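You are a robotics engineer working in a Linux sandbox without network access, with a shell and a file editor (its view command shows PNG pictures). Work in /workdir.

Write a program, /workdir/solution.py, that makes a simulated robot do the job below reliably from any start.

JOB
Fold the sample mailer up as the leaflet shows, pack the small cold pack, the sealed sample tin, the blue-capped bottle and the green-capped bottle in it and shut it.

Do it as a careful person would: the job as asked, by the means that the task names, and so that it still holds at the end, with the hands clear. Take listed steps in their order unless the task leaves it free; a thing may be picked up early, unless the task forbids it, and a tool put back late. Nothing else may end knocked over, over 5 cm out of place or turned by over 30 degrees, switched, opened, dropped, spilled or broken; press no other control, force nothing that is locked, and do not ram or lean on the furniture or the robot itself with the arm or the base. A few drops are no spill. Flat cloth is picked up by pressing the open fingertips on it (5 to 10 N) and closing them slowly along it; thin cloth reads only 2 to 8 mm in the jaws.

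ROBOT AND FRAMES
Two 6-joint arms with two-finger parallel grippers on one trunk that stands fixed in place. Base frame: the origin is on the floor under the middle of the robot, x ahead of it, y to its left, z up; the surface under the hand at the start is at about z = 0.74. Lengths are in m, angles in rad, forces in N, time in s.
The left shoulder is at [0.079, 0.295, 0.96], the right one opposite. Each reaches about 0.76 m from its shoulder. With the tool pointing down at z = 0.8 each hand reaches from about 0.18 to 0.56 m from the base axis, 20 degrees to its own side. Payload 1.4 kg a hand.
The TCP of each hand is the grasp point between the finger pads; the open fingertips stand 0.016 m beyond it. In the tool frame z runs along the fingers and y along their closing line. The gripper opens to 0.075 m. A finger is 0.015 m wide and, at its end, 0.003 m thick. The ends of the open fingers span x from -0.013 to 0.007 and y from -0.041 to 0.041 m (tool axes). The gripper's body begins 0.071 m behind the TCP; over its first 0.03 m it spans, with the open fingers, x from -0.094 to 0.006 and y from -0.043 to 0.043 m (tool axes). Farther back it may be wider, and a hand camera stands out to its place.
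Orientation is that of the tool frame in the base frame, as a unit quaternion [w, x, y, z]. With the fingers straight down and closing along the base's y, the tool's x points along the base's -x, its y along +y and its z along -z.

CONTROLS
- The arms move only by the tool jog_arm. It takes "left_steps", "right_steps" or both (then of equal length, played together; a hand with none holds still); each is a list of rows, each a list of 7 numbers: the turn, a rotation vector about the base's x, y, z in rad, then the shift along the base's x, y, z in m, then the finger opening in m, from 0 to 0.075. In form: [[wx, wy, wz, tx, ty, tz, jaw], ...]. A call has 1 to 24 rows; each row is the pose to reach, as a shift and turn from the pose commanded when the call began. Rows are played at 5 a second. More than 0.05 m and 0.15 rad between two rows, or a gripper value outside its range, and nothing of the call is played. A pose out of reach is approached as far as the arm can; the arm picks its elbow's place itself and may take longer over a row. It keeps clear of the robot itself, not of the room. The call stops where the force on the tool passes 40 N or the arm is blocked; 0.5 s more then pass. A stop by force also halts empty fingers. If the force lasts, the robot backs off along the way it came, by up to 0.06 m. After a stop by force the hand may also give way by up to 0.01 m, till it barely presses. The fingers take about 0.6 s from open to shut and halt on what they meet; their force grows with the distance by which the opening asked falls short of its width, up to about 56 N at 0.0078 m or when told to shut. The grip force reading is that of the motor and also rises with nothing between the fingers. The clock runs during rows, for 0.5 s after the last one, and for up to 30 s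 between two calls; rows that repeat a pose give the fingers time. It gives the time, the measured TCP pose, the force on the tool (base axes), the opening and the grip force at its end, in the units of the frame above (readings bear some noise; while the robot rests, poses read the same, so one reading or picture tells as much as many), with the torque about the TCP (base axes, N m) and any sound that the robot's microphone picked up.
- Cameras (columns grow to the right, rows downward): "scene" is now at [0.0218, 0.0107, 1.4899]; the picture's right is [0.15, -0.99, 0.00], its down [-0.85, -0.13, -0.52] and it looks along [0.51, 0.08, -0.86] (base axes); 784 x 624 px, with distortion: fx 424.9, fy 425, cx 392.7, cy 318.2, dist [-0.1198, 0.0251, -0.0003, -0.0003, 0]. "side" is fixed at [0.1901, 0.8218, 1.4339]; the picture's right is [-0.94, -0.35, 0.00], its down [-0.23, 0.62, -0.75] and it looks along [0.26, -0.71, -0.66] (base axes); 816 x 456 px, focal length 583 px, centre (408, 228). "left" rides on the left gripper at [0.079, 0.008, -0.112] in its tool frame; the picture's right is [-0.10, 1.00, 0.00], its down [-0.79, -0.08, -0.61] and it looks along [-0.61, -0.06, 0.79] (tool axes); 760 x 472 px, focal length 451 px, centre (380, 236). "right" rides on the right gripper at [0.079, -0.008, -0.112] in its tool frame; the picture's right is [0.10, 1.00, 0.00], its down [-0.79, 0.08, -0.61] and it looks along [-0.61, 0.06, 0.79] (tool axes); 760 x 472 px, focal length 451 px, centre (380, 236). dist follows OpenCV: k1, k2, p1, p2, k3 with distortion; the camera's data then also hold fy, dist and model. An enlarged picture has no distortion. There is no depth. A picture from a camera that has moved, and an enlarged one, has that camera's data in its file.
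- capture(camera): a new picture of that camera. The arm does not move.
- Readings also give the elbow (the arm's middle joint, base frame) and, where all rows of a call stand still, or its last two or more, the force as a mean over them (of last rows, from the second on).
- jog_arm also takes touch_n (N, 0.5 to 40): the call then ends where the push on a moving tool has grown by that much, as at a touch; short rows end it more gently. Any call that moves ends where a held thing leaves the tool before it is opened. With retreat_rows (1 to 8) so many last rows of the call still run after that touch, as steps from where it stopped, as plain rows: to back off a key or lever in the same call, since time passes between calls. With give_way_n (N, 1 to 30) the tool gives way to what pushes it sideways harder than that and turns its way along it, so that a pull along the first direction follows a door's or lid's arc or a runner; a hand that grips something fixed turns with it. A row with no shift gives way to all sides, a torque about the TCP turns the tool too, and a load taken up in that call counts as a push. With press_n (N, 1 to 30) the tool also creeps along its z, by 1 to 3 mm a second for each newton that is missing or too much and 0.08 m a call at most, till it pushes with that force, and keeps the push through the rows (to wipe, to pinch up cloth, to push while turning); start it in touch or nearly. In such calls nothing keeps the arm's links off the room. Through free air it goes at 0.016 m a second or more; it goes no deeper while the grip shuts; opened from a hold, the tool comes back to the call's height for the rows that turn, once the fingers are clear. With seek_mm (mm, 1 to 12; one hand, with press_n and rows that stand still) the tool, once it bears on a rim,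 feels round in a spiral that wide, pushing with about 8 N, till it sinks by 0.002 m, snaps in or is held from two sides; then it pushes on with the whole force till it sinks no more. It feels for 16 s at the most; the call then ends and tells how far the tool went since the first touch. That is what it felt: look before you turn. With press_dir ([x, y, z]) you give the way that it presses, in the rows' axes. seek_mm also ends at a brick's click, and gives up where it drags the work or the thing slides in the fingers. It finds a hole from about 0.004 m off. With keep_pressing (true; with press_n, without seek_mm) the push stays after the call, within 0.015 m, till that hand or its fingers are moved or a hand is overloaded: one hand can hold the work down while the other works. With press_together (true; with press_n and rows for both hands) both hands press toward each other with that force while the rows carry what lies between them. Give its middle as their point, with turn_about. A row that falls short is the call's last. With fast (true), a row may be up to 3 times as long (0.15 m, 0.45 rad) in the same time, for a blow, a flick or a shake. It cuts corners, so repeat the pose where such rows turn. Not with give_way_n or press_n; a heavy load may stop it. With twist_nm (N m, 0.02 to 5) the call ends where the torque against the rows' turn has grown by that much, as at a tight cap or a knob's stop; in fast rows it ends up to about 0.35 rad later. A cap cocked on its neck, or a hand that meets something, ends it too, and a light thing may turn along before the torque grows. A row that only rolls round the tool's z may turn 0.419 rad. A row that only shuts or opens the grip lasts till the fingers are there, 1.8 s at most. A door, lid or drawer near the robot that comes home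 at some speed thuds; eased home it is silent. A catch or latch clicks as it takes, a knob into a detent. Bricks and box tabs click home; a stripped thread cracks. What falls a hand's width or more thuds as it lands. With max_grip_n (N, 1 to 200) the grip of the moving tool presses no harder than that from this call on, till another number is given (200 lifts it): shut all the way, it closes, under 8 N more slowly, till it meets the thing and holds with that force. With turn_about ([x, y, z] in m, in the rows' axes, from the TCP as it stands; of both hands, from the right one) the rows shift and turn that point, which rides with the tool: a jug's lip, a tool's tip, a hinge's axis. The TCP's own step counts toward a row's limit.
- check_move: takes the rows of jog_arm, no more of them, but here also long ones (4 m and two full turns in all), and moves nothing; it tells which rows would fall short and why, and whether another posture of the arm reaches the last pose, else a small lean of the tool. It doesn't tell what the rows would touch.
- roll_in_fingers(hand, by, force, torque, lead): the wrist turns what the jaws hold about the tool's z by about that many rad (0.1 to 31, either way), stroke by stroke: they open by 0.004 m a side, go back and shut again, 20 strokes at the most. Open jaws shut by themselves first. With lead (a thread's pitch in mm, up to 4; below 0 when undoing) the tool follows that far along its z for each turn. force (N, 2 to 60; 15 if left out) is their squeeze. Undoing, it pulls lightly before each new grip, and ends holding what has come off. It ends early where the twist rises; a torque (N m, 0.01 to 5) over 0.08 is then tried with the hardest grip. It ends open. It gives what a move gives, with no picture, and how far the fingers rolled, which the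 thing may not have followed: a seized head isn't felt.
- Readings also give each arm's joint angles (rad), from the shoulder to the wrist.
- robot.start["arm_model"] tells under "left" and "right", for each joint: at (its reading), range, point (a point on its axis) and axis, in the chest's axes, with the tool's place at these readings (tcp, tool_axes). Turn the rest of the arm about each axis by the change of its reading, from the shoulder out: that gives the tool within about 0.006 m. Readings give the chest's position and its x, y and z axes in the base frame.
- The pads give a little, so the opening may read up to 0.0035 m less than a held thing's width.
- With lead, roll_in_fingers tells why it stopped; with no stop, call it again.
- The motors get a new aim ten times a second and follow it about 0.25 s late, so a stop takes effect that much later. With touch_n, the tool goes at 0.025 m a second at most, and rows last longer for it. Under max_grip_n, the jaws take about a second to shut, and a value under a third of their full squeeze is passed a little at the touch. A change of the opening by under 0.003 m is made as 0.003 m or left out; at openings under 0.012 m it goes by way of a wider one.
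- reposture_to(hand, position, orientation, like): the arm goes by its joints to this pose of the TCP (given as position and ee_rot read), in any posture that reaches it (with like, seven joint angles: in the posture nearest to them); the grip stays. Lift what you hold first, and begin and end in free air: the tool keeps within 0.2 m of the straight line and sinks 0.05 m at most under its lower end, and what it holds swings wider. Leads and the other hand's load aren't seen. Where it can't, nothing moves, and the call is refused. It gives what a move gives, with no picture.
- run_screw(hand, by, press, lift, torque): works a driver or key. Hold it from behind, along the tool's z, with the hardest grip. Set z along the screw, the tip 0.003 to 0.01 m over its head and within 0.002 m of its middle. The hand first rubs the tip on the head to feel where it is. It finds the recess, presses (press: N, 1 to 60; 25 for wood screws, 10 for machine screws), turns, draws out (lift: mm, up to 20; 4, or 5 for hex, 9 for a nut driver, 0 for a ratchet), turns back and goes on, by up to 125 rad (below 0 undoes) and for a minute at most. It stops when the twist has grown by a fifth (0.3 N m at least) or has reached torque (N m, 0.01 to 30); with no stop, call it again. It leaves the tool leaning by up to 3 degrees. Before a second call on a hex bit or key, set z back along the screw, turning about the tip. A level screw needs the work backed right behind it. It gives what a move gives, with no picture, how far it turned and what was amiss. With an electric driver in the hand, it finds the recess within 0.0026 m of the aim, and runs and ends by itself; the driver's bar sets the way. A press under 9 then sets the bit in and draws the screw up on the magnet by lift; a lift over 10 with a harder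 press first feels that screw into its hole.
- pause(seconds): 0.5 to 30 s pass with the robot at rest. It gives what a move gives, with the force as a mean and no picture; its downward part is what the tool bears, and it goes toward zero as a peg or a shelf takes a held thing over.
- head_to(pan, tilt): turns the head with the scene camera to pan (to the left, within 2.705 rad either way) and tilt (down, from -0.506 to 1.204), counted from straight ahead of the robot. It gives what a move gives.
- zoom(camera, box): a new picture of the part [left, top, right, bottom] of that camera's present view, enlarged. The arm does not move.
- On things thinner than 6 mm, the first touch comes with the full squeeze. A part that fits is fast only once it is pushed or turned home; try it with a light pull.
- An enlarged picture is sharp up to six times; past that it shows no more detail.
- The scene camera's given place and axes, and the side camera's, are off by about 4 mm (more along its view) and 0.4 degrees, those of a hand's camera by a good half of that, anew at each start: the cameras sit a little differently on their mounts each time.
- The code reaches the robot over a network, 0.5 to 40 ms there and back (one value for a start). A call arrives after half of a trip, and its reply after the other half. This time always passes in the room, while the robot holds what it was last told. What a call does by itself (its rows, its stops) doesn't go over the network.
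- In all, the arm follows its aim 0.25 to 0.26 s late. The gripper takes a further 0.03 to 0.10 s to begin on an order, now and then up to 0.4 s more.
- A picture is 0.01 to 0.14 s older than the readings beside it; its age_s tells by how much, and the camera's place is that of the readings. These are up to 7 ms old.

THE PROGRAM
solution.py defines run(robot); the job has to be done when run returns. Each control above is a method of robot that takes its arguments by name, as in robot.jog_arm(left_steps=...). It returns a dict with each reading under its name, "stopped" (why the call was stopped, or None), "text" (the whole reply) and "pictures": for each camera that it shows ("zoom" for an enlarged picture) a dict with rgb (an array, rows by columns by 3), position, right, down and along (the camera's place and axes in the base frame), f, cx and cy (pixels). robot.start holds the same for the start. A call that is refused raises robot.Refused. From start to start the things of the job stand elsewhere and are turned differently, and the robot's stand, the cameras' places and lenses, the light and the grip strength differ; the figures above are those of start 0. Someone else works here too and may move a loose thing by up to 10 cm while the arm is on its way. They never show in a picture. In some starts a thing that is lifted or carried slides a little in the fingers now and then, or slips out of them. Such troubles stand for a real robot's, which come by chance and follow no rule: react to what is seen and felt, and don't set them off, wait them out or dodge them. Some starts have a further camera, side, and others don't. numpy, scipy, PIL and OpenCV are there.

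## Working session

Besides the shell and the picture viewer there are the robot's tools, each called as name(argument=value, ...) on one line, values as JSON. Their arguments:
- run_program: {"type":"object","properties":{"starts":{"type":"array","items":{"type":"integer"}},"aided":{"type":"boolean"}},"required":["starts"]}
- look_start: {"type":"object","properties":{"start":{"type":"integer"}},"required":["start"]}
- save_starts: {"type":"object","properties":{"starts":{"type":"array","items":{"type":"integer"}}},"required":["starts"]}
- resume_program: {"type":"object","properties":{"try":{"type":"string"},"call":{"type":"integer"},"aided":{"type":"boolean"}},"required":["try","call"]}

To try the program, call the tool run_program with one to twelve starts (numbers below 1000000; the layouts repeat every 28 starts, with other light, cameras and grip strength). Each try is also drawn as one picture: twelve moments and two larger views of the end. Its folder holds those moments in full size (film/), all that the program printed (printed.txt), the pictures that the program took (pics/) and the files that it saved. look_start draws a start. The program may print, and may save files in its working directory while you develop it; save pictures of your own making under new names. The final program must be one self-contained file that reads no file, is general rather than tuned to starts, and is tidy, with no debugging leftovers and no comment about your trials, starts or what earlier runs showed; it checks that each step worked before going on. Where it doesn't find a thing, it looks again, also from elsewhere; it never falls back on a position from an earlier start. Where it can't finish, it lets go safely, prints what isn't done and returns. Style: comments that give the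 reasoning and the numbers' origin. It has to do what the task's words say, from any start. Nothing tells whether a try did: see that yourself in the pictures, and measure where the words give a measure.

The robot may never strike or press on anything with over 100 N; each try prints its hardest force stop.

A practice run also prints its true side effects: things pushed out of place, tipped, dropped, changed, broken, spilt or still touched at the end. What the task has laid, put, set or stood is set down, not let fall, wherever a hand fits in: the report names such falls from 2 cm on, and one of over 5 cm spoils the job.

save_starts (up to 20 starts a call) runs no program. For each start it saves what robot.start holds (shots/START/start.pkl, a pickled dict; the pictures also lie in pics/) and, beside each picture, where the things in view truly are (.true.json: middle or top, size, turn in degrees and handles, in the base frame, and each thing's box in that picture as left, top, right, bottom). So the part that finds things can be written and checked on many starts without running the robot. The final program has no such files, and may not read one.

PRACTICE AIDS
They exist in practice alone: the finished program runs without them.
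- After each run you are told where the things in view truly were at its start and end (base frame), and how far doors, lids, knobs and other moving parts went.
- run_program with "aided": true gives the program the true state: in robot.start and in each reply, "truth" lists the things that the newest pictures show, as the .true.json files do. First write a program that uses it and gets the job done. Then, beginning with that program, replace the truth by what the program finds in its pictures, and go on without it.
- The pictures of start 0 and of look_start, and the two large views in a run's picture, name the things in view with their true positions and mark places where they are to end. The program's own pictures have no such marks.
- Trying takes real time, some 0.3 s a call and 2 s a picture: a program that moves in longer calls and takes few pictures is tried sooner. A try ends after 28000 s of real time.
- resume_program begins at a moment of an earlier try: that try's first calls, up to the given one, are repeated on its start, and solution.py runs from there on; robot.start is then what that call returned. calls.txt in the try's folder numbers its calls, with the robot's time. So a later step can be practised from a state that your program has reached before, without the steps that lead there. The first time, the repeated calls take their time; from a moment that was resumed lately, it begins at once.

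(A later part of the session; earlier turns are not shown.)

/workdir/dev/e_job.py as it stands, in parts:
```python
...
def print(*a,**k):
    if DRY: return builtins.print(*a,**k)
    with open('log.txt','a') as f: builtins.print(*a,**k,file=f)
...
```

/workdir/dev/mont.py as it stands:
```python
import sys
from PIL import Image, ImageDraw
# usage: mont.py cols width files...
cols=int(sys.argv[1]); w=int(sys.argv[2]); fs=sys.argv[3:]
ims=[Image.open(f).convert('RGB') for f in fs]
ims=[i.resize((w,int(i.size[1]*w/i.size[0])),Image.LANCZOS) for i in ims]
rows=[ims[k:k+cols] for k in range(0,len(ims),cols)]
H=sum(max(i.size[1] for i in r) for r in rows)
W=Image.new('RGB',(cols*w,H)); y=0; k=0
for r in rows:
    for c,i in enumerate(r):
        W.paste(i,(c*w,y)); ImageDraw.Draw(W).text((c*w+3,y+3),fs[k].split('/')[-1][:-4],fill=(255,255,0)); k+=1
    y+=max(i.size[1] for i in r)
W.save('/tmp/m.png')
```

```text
truly, parts that move: sample mailer left front ear turns from 90 (shut) to 0 (open) degrees: -0 at the start, -71 to 145.5 on the way, 89.5 at the end; sample mailer left outer wall turns from 90 (shut) to 0 (open) degrees: -0 at the start, -0.1 to 90.4 on the way, 89.6 at the end; sample mailer left wall top turns from 90 (shut) to 0 (open) degrees: 0 at the start, 0 to 99.3 on the way, 89.9 at the end; sample mailer left inner wall turns from 90 (shut) to 0 (open) degrees: 0 at the start, 0 to 107.9 on the way, 89.4 at the end; sample mailer front wall turns from 90 (shut) to 0 (open) degrees: 0 at the start, 0 to 158.9 on the way, 89.1 at the end; sample mailer right front ear turns from 90 (shut) to 0 (open) degrees: -0 at the start, -71 to 146.3 on the way, 89.5 at the end; sample mailer right outer wall turns from 90 (shut) to 0 (open) degrees: -0 at the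 start, -0 to 90.4 on the way, 89.6 at the end; sample mailer right wall top turns from 90 (shut) to 0 (open) degrees: 0 at the start, 0 to 99.4 on the way, 90 at the end
Stopped, because the lid does not stay shut. Not done: shut the lid.

start 302: the program ran to its end; ended at 1159 s after 619 calls; force stops 0; side effects: none; picture: runs/081_start302/film.png
truly, at the start (base frame, m): sample mailer middle [0.437, -0.089, 0.741], turned -103.0 degrees; small cold pack middle [0.603, -0.332, 0.749], turned -40.0 degrees; sample mailer inside top [0.441, -0.089, 0.743], turned -103.0 degrees; sealed sample tin middle [0.656, -0.474, 0.751], turned 82.0 degrees; blue-capped bottle middle [0.355, 0.22, 0.753], turned 56.0 degrees; green-capped bottle middle [0.629, 0.157, 0.753], turned 167.0 degrees; sample mailer left front ear middle [0.383, 0.051, 0.741], turned to -0.0 degrees (shut 90.0, open 0.0); sample mailer left outer wall middle [0.468, 0.044, 0.741], turned to -0.0 degrees (shut 90.0, open 0.0); sample mailer front wall middle [0.353, -0.069, 0.741], turned to 0.0 degrees (shut 90.0, open 0.0); sample mailer left wall top middle [0.476, 0.079, 0.741], turned to 0.0 degrees (shut 90.0, open 0.0); sample mailer left inner wall middle [0.485, 0.113, 0.741], turned to 0.0 degrees (shut 90.0, open 0.0); sample mailer left back ear middle [0.548, 0.013, 0.741], turned to 0.0 degrees (shut 90.0, open 0.0); sample mailer right front ear middle [0.326, -0.19, 0.741], turned to -0.0 degrees (shut 90.0, open 0.0); sample mailer back wall middle [0.522, -0.108, 0.741], turned to -0.0 degrees (shut 90.0, open 0.0); sample mailer right inner wall middle [0.39, -0.29, 0.741], turned to 0.0 degrees (shut 90.0, open 0.0); sample mailer right outer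 wall middle [0.406, -0.221, 0.741], turned to -0.0 degrees (shut 90.0, open 0.0)
truly, at the end (base frame, m): sample mailer middle [0.428, 0.005, 0.741], turned -86.0 degrees; small cold pack middle [0.438, -0.017, 0.752], turned 1.0 degrees; sample mailer inside top [0.432, 0.006, 0.743], turned -86.0 degrees; sealed sample tin middle [0.44, 0.033, 0.754], turned 101.0 degrees; blue-capped bottle middle [0.433, -0.059, 0.756], turned 5.0 degrees; green-capped bottle middle [0.434, 0.074, 0.756], turned -176.0 degrees; sample mailer left wall top middle [0.421, 0.105, 0.807], turned to 89.8 degrees (shut 90.0, open 0.0); sample mailer right wall top middle [0.436, -0.095, 0.807], turned to 90.2 degrees (shut 90.0, open 0.0); sample mailer right front ear middle [0.405, -0.097, 0.773], turned to 89.5 degrees (shut 90.0, open 0.0); sample mailer left front ear middle [0.39, 0.103, 0.773], turned to 89.5 degrees (shut 90.0, open 0.0); sample mailer left outer wall middle [0.42, 0.109, 0.774], turned to 89.6 degrees (shut 90.0, open 0.0); sample mailer right outer wall middle [0.436, -0.098, 0.774], turned to 89.6 degrees (shut 90.0, open 0.0); sample mailer left inner wall middle [0.421, 0.101, 0.775], turned to 89.5 degrees (shut 90.0, open 0.0); sample mailer left lid wing middle [0.423, 0.098, 0.78], turned to 89.1 degrees (shut 90.0, open 0.0)
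truly, parts that move: sample mailer left front ear turns from 90 (shut) to 0 (open) degrees: -0 at the start, -75.2 to 145.4 on the way, 89.5 at the end; sample mailer left outer wall turns from 90 (shut) to 0 (open) degrees: -0 at the start, -0.5 to 90.4 on the way, 89.6 at the end; sample mailer front wall turns from 90 (shut) to 0 (open) degrees: 0 at the start, 0 to 160.2 on the way, 89.4 at the end; sample mailer left wall top turns from 90 (shut) to 0 (open) degrees: 0 at the start, 0 to 99.4 on the way, 89.8 at the end; sample mailer left inner wall turns from 90 (shut) to 0 (open) degrees: 0 at the start, 0 to 110.8 on the way, 89.5 at the end; sample mailer left back ear turns from 90 (shut) to 0 (open) degrees: 0 at the start, -73 to 142.4 on the way, 89.5 at the end; sample mailer right front ear turns from 90 (shut) to 0 (open) degrees: -0 at the start, -75.2 to 146.1 on the way, 89.5 at the end; sample mailer back wall turns from 90 (shut) to 0 (open) degrees: -0 at the start, -0.1 to 159.5 on the way, 91 at the end
The mailer is folded, packed and shut.

start 303: the program ran to its end; ended at 1378 s after 759 calls; force stops 0; side effects: none; picture: runs/081_start303/film.png
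truly, at the start (base frame, m): sample mailer middle [0.336, -0.022, 0.741], turned -140.0 degrees; small cold pack middle [0.505, -0.315, 0.749], turned 17.0 degrees; sample mailer inside top [0.339, -0.025, 0.743], turned -140.0 degrees; sealed sample tin middle [0.279, -0.296, 0.751], turned -109.0 degrees; blue-capped bottle middle [0.259, 0.283, 0.753], turned -39.0 degrees; green-capped bottle middle [0.421, 0.367, 0.753], turned 65.0 degrees; sample mailer right back ear middle [0.296, -0.166, 0.741], turned to 0.0 degrees (shut 90.0, open 0.0); sample mailer right outer wall middle [0.232, -0.109, 0.741], turned to -0.0 degrees (shut 90.0, open 0.0); sample mailer back wall middle [0.392, -0.088, 0.741], turned to -0.0 degrees (shut 90.0, open 0.0); sample mailer right wall top middle [0.205, -0.132, 0.741], turned to -0.0 degrees (shut 90.0, open 0.0); sample mailer right lid wing middle [0.358, -0.228, 0.741], turned to 0.0 degrees (shut 90.0, open 0.0); sample mailer left front ear middle [0.377, 0.123, 0.741], turned to -0.0 degrees (shut 90.0, open 0.0); sample mailer front wall middle [0.281, 0.044, 0.741], turned to 0.0 degrees (shut 90.0, open 0.0); sample mailer right inner wall middle [0.178, -0.155, 0.741], turned to -0.0 degrees (shut 90.0, open 0.0); sample mailer lid middle [0.447, -0.153, 0.741], turned to -0.0 degrees (shut 90.0, open 0.0); sample mailer right front ear middle [0.187, -0.036, 0.741], turned to -0.0 degrees (shut 90.0, open 0.0)
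truly, at the end (base frame, m): sample mailer middle [0.428, -0.003, 0.741], turned -89.0 degrees; small cold pack middle [0.437, -0.027, 0.752], turned 0.0 degrees; sample mailer inside top [0.432, -0.003, 0.743], turned -89.0 degrees; sealed sample tin middle [0.44, 0.023, 0.754], turned -109.0 degrees; blue-capped bottle middle [0.435, -0.07, 0.756], turned 1.0 degrees; green-capped bottle middle [0.425, 0.065, 0.756], turned 0.0 degrees; sample mailer right wall top middle [0.431, -0.104, 0.807], turned to 89.9 degrees (shut 90.0, open 0.0); sample mailer right front ear middle [0.4, -0.104, 0.773], turned to 89.5 degrees (shut 90.0, open 0.0); sample mailer right outer wall middle [0.431, -0.107, 0.774], turned to 89.6 degrees (shut 90.0, open 0.0); sample mailer left wall top middle [0.426, 0.097, 0.807], turned to 90.2 degrees (shut 90.0, open 0.0); sample mailer right inner wall middle [0.431, -0.1, 0.775], turned to 89.4 degrees (shut 90.0, open 0.0); sample mailer right lid wing middle [0.432, -0.096, 0.78], turned to 89.8 degrees (shut 90.0, open 0.0); sample mailer left front ear middle [0.395, 0.096, 0.773], turned to 89.5 degrees (shut 90.0, open 0.0); sample mailer left outer wall middle [0.426, 0.1, 0.774], turned to 89.6 degrees (shut 90.0, open 0.0)
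truly, parts that move: sample mailer right back ear turns from 90 (shut) to 0 (open) degrees: 0 at the start, -75.3 to 147.8 on the way, 89.5 at the end; sample mailer right outer wall turns from 90 (shut) to 0 (open) degrees: -0 at the start, -0 to 90.4 on the way, 89.6 at the end; sample mailer back wall turns from 90 (shut) to 0 (open) degrees: -0 at the start, -0.1 to 160.2 on the way, 91 at the end; sample mailer right wall top turns from 90 (shut) to 0 (open) degrees: -0 at the start, -0 to 99.5 on the way, 89.9 at the end; sample mailer right lid wing turns from 90 (shut) to 0 (open) degrees: 0 at the start, -6.7 to 156.1 on the way, 89.8 at the end; sample mailer left front ear turns from 90 (shut) to 0 (open) degrees: -0 at the start, -75.8 to 146.3 on the way, 89.5 at the end; sample mailer front wall turns from 90 (shut) to 0 (open) degrees: 0 at the start, -0.8 to 160.4 on the way, 89.4 at the end; sample mailer right inner wall turns from 90 (shut) to 0 (open) degrees: -0 at the start, -0.1 to 110.4 on the way, 89.4 at the end
The mailer is folded, packed and shut.

start 304: the program ran to its end; ended at 1225 s after 651 calls; force stops 0; side effects: none; picture: runs/081_start304/film.png
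truly, at the start (base frame, m): sample mailer middle [0.347, -0.057, 0.741], turned -66.0 degrees; small cold pack middle [0.559, -0.291, 0.749], turned -164.0 degrees; sample mailer inside top [0.351, -0.056, 0.743], turned -66.0 degrees; sealed sample tin middle [0.398, -0.446, 0.751], turned -22.0 degrees; blue-capped bottle middle [0.371, 0.261, 0.753], turned -82.0 degrees; green-capped bottle middle [0.524, 0.183, 0.753], turned 93.0 degrees; sample mailer right front ear middle [0.318, -0.205, 0.741], turned to -0.0 degrees (shut 90.0, open 0.0); sample mailer left outer wall middle [0.293, 0.067, 0.741], turned to -0.0 degrees (shut 90.0, open 0.0); sample mailer left wall top middle [0.278, 0.1, 0.741], turned to 0.0 degrees (shut 90.0, open 0.0); sample mailer left back ear middle [0.375, 0.09, 0.741], turned to 0.0 degrees (shut 90.0, open 0.0); sample mailer left inner wall middle [0.264, 0.132, 0.741], turned to 0.0 degrees (shut 90.0, open 0.0); sample mailer right outer wall middle [0.401, -0.182, 0.741], turned to -0.0 degrees (shut 90.0, open 0.0); sample mailer right wall top middle [0.415, -0.215, 0.741], turned to 0.0 degrees (shut 90.0, open 0.0); sample mailer right inner wall middle [0.43, -0.247, 0.741], turned to 0.0 degrees (shut 90.0, open 0.0); sample mailer left front ear middle [0.219, 0.022, 0.741], turned to -0.0 degrees (shut 90.0, open 0.0); sample mailer left lid wing middle [0.458, 0.117, 0.741], turned to 0.0 degrees (shut 90.0, open 0.0)
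truly, at the end (base frame, m): sample mailer middle [0.431, -0.007, 0.741], turned -87.0 degrees; small cold pack middle [0.436, -0.034, 0.752], turned -174.0 degrees; sample mailer inside top [0.435, -0.007, 0.743], turned -87.0 degrees; sealed sample tin middle [0.435, 0.017, 0.754], turned 2.0 degrees; blue-capped bottle middle [0.437, -0.073, 0.756], turned 5.0 degrees; green-capped bottle middle [0.433, 0.06, 0.756], turned -178.0 degrees; sample mailer right wall top middle [0.436, -0.107, 0.807], turned to 90.3 degrees (shut 90.0, open 0.0); sample mailer left wall top middle [0.426, 0.093, 0.807], turned to 89.5 degrees (shut 90.0, open 0.0); sample mailer right front ear middle [0.406, -0.108, 0.773], turned to 89.5 degrees (shut 90.0, open 0.0); sample mailer right outer wall middle [0.436, -0.11, 0.774], turned to 89.6 degrees (shut 90.0, open 0.0); sample mailer left front ear middle [0.396, 0.091, 0.773], turned to 89.5 degrees (shut 90.0, open 0.0); sample mailer left outer wall middle [0.426, 0.096, 0.774], turned to 89.6 degrees (shut 90.0, open 0.0); sample mailer right inner wall middle [0.436, -0.103, 0.775], turned to 89.1 degrees (shut 90.0, open 0.0)
truly, parts that move: sample mailer right front ear turns from 90 (shut) to 0 (open) degrees: -0 at the start, -76 to 144.5 on the way, 89.5 at the end; sample mailer left outer wall turns from 90 (shut) to 0 (open) degrees: -0 at the start, -0.1 to 90.4 on the way, 89.6 at the end; sample mailer left wall top turns from 90 (shut) to 0 (open) degrees: 0 at the start, 0 to 98.2 on the way, 89.5 at the end; sample mailer left back ear turns from 90 (shut) to 0 (open) degrees: 0 at the start, -54 to 148.3 on the way, 89.5 at the end; sample mailer left inner wall turns from 90 (shut) to 0 (open) degrees: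 0 at the start, 0 to 109.4 on the way, 89.8 at the end; sample mailer right outer wall turns from 90 (shut) to 0 (open) degrees: -0 at the start, -0 to 90.4 on the way, 89.6 at the end; sample mailer right wall top turns from 90 (shut) to 0 (open) degrees: 0 at the start, 0 to 99.4 on the way, 90.3 at the end; sample mailer right inner wall turns from 90 (shut) to 0 (open) degrees: 0 at the start, -0.1 to 108.2 on the way, 89.1 at the end
The mailer is folded, packed and shut.

start 305: the program ran to its end; ended at 184 s after 128 calls; force stops 0; side effects: none; picture: runs/081_start305/film.png
truly, at the start (base frame, m): sample mailer middle [0.353, 0.024, 0.741], turned -80.0 degrees; small cold pack middle [0.408, -0.313, 0.749], turned 69.0 degrees; sample mailer inside top [0.357, 0.025, 0.743], turned -80.0 degrees; sealed sample tin middle [0.285, -0.193, 0.751], turned 90.0 degrees; blue-capped bottle middle [0.419, 0.274, 0.753], turned 69.0 degrees; green-capped bottle middle [0.557, 0.339, 0.753], turned 155.0 degrees; sample mailer right front ear middle [0.291, -0.113, 0.741], turned to -0.0 degrees (shut 90.0, open 0.0); sample mailer right outer wall middle [0.377, -0.11, 0.741], turned to -0.0 degrees (shut 90.0, open 0.0); sample mailer right wall top middle [0.383, -0.145, 0.741], turned to 0.0 degrees (shut 90.0, open 0.0); sample mailer right inner wall middle [0.389, -0.18, 0.741], turned to 0.0 degrees (shut 90.0, open 0.0); sample mailer front wall middle [0.268, 0.009, 0.741], turned to 0.0 degrees (shut 90.0, open 0.0); sample mailer right back ear middle [0.458, -0.083, 0.741], turned to 0.0 degrees (shut 90.0, open 0.0); sample mailer back wall middle [0.438, 0.039, 0.741], turned to -0.0 degrees (shut 90.0, open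 0.0); sample mailer right lid wing middle [0.542, -0.06, 0.741], turned to 0.0 degrees (shut 90.0, open 0.0); sample mailer left front ear middle [0.247, 0.131, 0.741], turned to -0.0 degrees (shut 90.0, open 0.0); sample mailer lid middle [0.522, 0.054, 0.741], turned to -0.0 degrees (shut 90.0, open 0.0)
truly, at the end (base frame, m): sample mailer middle [0.353, 0.024, 0.741], turned -80.0 degrees; small cold pack middle [0.578, -0.328, 0.749], turned -4.0 degrees; sample mailer inside top [0.357, 0.025, 0.743], turned -80.0 degrees; sealed sample tin middle [0.322, -0.364, 0.764], turned -1.0 degrees; blue-capped bottle middle [0.334, 0.431, 0.753], turned 25.0 degrees; green-capped bottle middle [0.582, 0.336, 0.753], turned -176.0 degrees; sample mailer left inner wall middle [0.316, 0.228, 0.741], turned to 0.0 degrees (shut 90.0, open 0.0); sample mailer left wall top middle [0.322, 0.193, 0.741], turned to 0.0 degrees (shut 90.0, open 0.0); sample mailer right inner wall middle [0.389, -0.18, 0.741], turned to 0.0 degrees (shut 90.0, open 0.0); sample mailer left outer wall middle [0.329, 0.158, 0.741], turned to -0.0 degrees (shut 90.0, open 0.0); sample mailer right wall top middle [0.383, -0.145, 0.741], turned to 0.0 degrees (shut 90.0, open 0.0); sample mailer left back ear middle [0.415, 0.161, 0.741], turned to 0.0 degrees (shut 90.0, open 0.0); sample mailer left front ear middle [0.247, 0.131, 0.741], turned to -0.0 degrees (shut 90.0, open 0.0); sample mailer right front ear middle [0.291, -0.113, 0.741], turned to -0.0 degrees (shut 90.0, open 0.0); sample mailer right outer wall middle [0.377, -0.11, 0.741], turned to -0.0 degrees (shut 90.0, open 0.0); sample mailer left lid wing middle [0.501, 0.168, 0.741], turned to 0.0 degrees (shut 90.0, open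 0.0)
truly, parts that move: sample mailer right front ear turns from 90 (shut) to 0 (open) degrees: -0 at the start, -0 to -0 on the way, -0 at the end; sample mailer right outer wall turns from 90 (shut) to 0 (open) degrees: -0 at the start, -0 to -0 on the way, -0 at the end; sample mailer right wall top turns from 90 (shut) to 0 (open) degrees: 0 at the start, 0 to 0 on the way, 0 at the end; sample mailer right inner wall turns from 90 (shut) to 0 (open) degrees: 0 at the start, 0 to 0 on the way, 0 at the end; sample mailer front wall turns from 90 (shut) to 0 (open) degrees: 0 at the start, 0 to 0 on the way, 0 at the end; sample mailer right back ear turns from 90 (shut) to 0 (open) degrees: 0 at the start, 0 to 0 on the way, 0 at the end; sample mailer back wall turns from 90 (shut) to 0 (open) degrees: -0 at the start, -0 to -0 on the way, -0 at the end; sample mailer right lid wing turns from 90 (shut) to 0 (open) degrees: 0 at the start, 0 to 0 on the way, 0 at the end
Stopped, because the sample tin is out of reach. Not done: make room; turn the blank; keep the room clear; lift the edges; raise the back wall; raise the front wall; set the mailer square; fold the right back ear; fold the right front ear; fold the left back ear; fold the left front ear; lock the side walls; pack the cold pack; pack the sample tin; pack the blue-capped bottle; pack the green-capped bottle; bend the flap; bend the left wing; bend the right wing; shut the lid.

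start 306: the program ran to its end; ended at 1219 s after 655 calls; force stops 0; side effects: none; picture: runs/081_start306/film.png
truly, at the start (base frame, m): sample mailer middle [0.474, 0.065, 0.741], turned -68.0 degrees; small cold pack middle [0.528, -0.297, 0.749], turned -101.0 degrees; sample mailer inside top [0.477, 0.067, 0.743], turned -68.0 degrees; sealed sample tin middle [0.479, -0.167, 0.751], turned -170.0 degrees; blue-capped bottle middle [0.536, 0.375, 0.753], turned -171.0 degrees; green-capped bottle middle [0.444, 0.385, 0.753], turned 87.0 degrees; sample mailer left front ear middle [0.349, 0.149, 0.741], turned to -0.0 degrees (shut 90.0, open 0.0); sample mailer right front ear middle [0.44, -0.081, 0.741], turned to -0.0 degrees (shut 90.0, open 0.0); sample mailer front wall middle [0.394, 0.033, 0.741], turned to 0.0 degrees (shut 90.0, open 0.0); sample mailer left outer wall middle [0.423, 0.192, 0.741], turned to -0.0 degrees (shut 90.0, open 0.0); sample mailer left wall top middle [0.41, 0.225, 0.741], turned to 0.0 degrees (shut 90.0, open 0.0); sample mailer left inner wall middle [0.397, 0.258, 0.741], turned to 0.0 degrees (shut 90.0, open 0.0); sample mailer right outer wall middle [0.524, -0.061, 0.741], turned to -0.0 degrees (shut 90.0, open 0.0); sample mailer right wall top middle [0.537, -0.094, 0.741], turned to 0.0 degrees (shut 90.0, open 0.0); sample mailer right inner wall middle [0.55, -0.127, 0.741], turned to 0.0 degrees (shut 90.0, open 0.0); sample mailer left back ear middle [0.507, 0.212, 0.741], turned to 0.0 degrees (shut 90.0, open 0.0)
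truly, at the end (base frame, m): sample mailer middle [0.445, -0.003, 0.741], turned -89.0 degrees; small cold pack middle [0.452, -0.03, 0.752], turned 179.0 degrees; sample mailer inside top [0.449, -0.003, 0.743], turned -89.0 degrees; sealed sample tin middle [0.453, 0.02, 0.754], turned 168.0 degrees; blue-capped bottle middle [0.448, -0.069, 0.756], turned 178.0 degrees; green-capped bottle middle [0.453, 0.066, 0.756], turned 2.0 degrees; sample mailer left wall top middle [0.442, 0.097, 0.807], turned to 89.7 degrees (shut 90.0, open 0.0); sample mailer right wall top middle [0.447, -0.103, 0.807], turned to 89.9 degrees (shut 90.0, open 0.0); sample mailer right front ear middle [0.416, -0.104, 0.773], turned to 89.5 degrees (shut 90.0, open 0.0); sample mailer left front ear middle [0.412, 0.096, 0.773], turned to 89.5 degrees (shut 90.0, open 0.0); sample mailer left outer wall middle [0.442, 0.101, 0.774], turned to 89.6 degrees (shut 90.0, open 0.0); sample mailer right outer wall middle [0.447, -0.106, 0.774], turned to 89.6 degrees (shut 90.0, open 0.0)
truly, parts that move: sample mailer left front ear turns from 90 (shut) to 0 (open) degrees: -0 at the start, -75 to 143.3 on the way, 89.5 at the end; sample mailer right front ear turns from 90 (shut) to 0 (open) degrees: -0 at the start, -75 to 142.7 on the way, 89.5 at the end; sample mailer front wall turns from 90 (shut) to 0 (open) degrees: 0 at the start, 0 to 160.1 on the way, 89.3 at the end; sample mailer left outer wall turns from 90 (shut) to 0 (open) degrees: -0 at the start, -0.7 to 90.4 on the way, 89.6 at the end; sample mailer left wall top turns from 90 (shut) to 0 (open) degrees: 0 at the start, -0.1 to 98 on the way, 89.7 at the end; sample mailer left inner wall turns from 90 (shut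) to 0 (open) degrees: 0 at the start, 0 to 111.2 on the way, 89.6 at the end; sample mailer right outer wall turns from 90 (shut) to 0 (open) degrees: -0 at the start, -0 to 90.4 on the way, 89.6 at the end; sample mailer right wall top turns from 90 (shut) to 0 (open) degrees: 0 at the start, 0 to 99.5 on the way, 89.9 at the end
The mailer is folded, packed and shut.

start 307: the program ran to its end; ended at 1269 s after 676 calls; force stops 0; side effects: none; picture: runs/081_start307/film.png
truly, at the start (base frame, m): sample mailer middle [0.387, 0.093, 0.741], turned -110.0 degrees; small cold pack middle [0.476, -0.283, 0.749], turned -136.0 degrees; sample mailer inside top [0.391, 0.091, 0.743], turned -110.0 degrees; sealed sample tin middle [0.516, -0.162, 0.751], turned -83.0 degrees; blue-capped bottle middle [0.299, 0.391, 0.753], turned -121.0 degrees; green-capped bottle middle [0.304, 0.295, 0.753], turned -117.0 degrees; sample mailer left front ear middle [0.349, 0.238, 0.741], turned to -0.0 degrees (shut 90.0, open 0.0); sample mailer front wall middle [0.306, 0.122, 0.741], turned to 0.0 degrees (shut 90.0, open 0.0); sample mailer left outer wall middle [0.433, 0.221, 0.741], turned to -0.0 degrees (shut 90.0, open 0.0); sample mailer left wall top middle [0.445, 0.254, 0.741], turned to 0.0 degrees (shut 90.0, open 0.0); sample mailer left inner wall middle [0.457, 0.288, 0.741], turned to 0.0 degrees (shut 90.0, open 0.0); sample mailer left back ear middle [0.509, 0.18, 0.741], turned to 0.0 degrees (shut 90.0, open 0.0); sample mailer back wall middle [0.468, 0.063, 0.741], turned to -0.0 degrees (shut 90.0, open 0.0); sample mailer right front ear middle [0.265, 0.005, 0.741], turned to -0.0 degrees (shut 90.0, open 0.0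); sample mailer right outer wall middle [0.341, -0.035, 0.741], turned to -0.0 degrees (shut 90.0, open 0.0); sample mailer left lid wing middle [0.588, 0.143, 0.741], turned to 0.0 degrees (shut 90.0, open 0.0)
truly, at the end (base frame, m): sample mailer middle [0.432, -0.001, 0.741], turned -88.0 degrees; small cold pack middle [0.441, -0.027, 0.752], turned -180.0 degrees; sample mailer inside top [0.436, -0.001, 0.743], turned -88.0 degrees; blue-capped bottle middle [0.442, -0.066, 0.756], turned -180.0 degrees; green-capped bottle middle [0.445, 0.068, 0.756], turned -178.0 degrees; sample mailer right wall top middle [0.435, -0.101, 0.807], turned to 90.3 degrees (shut 90.0, open 0.0); sample mailer left wall top middle [0.429, 0.099, 0.807], turned to 89.8 degrees (shut 90.0, open 0.0); sample mailer right front ear middle [0.405, -0.102, 0.773], turned to 89.5 degrees (shut 90.0, open 0.0); sample mailer left front ear middle [0.398, 0.098, 0.773], turned to 89.5 degrees (shut 90.0, open 0.0); sample mailer right outer wall middle [0.436, -0.104, 0.774], turned to 89.6 degrees (shut 90.0, open 0.0); sample mailer left outer wall middle [0.428, 0.103, 0.774], turned to 89.6 degrees (shut 90.0, open 0.0)
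truly, parts that move: sample mailer left front ear turns from 90 (shut) to 0 (open) degrees: -0 at the start, -74 to 144.2 on the way, 89.5 at the end; sample mailer front wall turns from 90 (shut) to 0 (open) degrees: 0 at the start, 0 to 159.8 on the way, 89.4 at the end; sample mailer left outer wall turns from 90 (shut) to 0 (open) degrees: -0 at the start, -0.2 to 90.4 on the way, 89.6 at the end; sample mailer left wall top turns from 90 (shut) to 0 (open) degrees: 0 at the start, 0 to 99.2 on the way, 89.8 at the end; sample mailer left inner wall turns from 90 (shut) to 0 (open) degrees: 0 at the start, 0 to 111.2 on the way, 89.5 at the end; sample mailer left back ear turns from 90 (shut) to 0 (open) degrees: 0 at the start, -73.2 to 147.9 on the way, 89.5 at the end; sample mailer back wall turns from 90 (shut) to 0 (open) degrees: -0 at the start, -0.1 to 159.6 on the way, 91 at the end; sample mailer right front ear turns from 90 (shut) to 0 (open) degrees: -0 at the start, -74 to 146.3 on the way, 89.5 at the end
The mailer is folded, packed and shut.
```

```bash
cd /workdir; wc -l dev/*.py | tail -30; cat dev/final.sh dev/build.sh
```

```text
    69 dev/dry.py
    15 dev/e_cal.py
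    52 dev/e_head.py
    61 dev/e_job.py
    11 dev/ed.py
    72 dev/geo.py
  1116 dev/job.py
   518 dev/job_065.py
   918 dev/job_068.py
  1013 dev/job_070.py
  1063 dev/job_073.py
  1089 dev/job_075.py
    74 dev/lib0.py
    22 dev/looks.py
   170 dev/model.py
    14 dev/mont.py
    21 dev/names.py
    18 dev/off.py
     9 dev/offj.py
    15 dev/packstat.py
     9 dev/pics.py
    48 dev/pnp.py
    17 dev/refit.py
   214 dev/see.py
    22 dev/sumlog.py
     4 dev/x.py
     4 dev/x1.py
    12 dev/x2.py
    13 dev/x3.py
  8296 total
#!/bin/bash
cd /workdir; cat dev/core.py dev/see.py dev/model.py dev/blank.py dev/job.py | grep -v '#dev$' > solution.py; python3 -m py_compile solution.py; awk 'length>120{print FILENAME": "FNR": "length}' solution.py; wc -l solution.py
#!/bin/bash
cd /workdir; cat dev/core.py dev/see.py dev/model.py dev/blank.py dev/job.py dev/dbg.py dev/e_job.py "$@" > solution.py; python3 -m py_compile solution.py
```

```bash
cd /workdir; python3 - <<'EOF' > /tmp/l.txt
import glob
fs=sorted(glob.glob('runs/081_start305/pics/*.png'),key=lambda f:int(f.split('/')[-1].split('_')[0]))
print(' '.join(fs))
EOF
wc -w /tmp/l.txt; python3 dev/mont.py 6 300 $(cat /tmp/l.txt)
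```

```text
37 /tmp/l.txt
```

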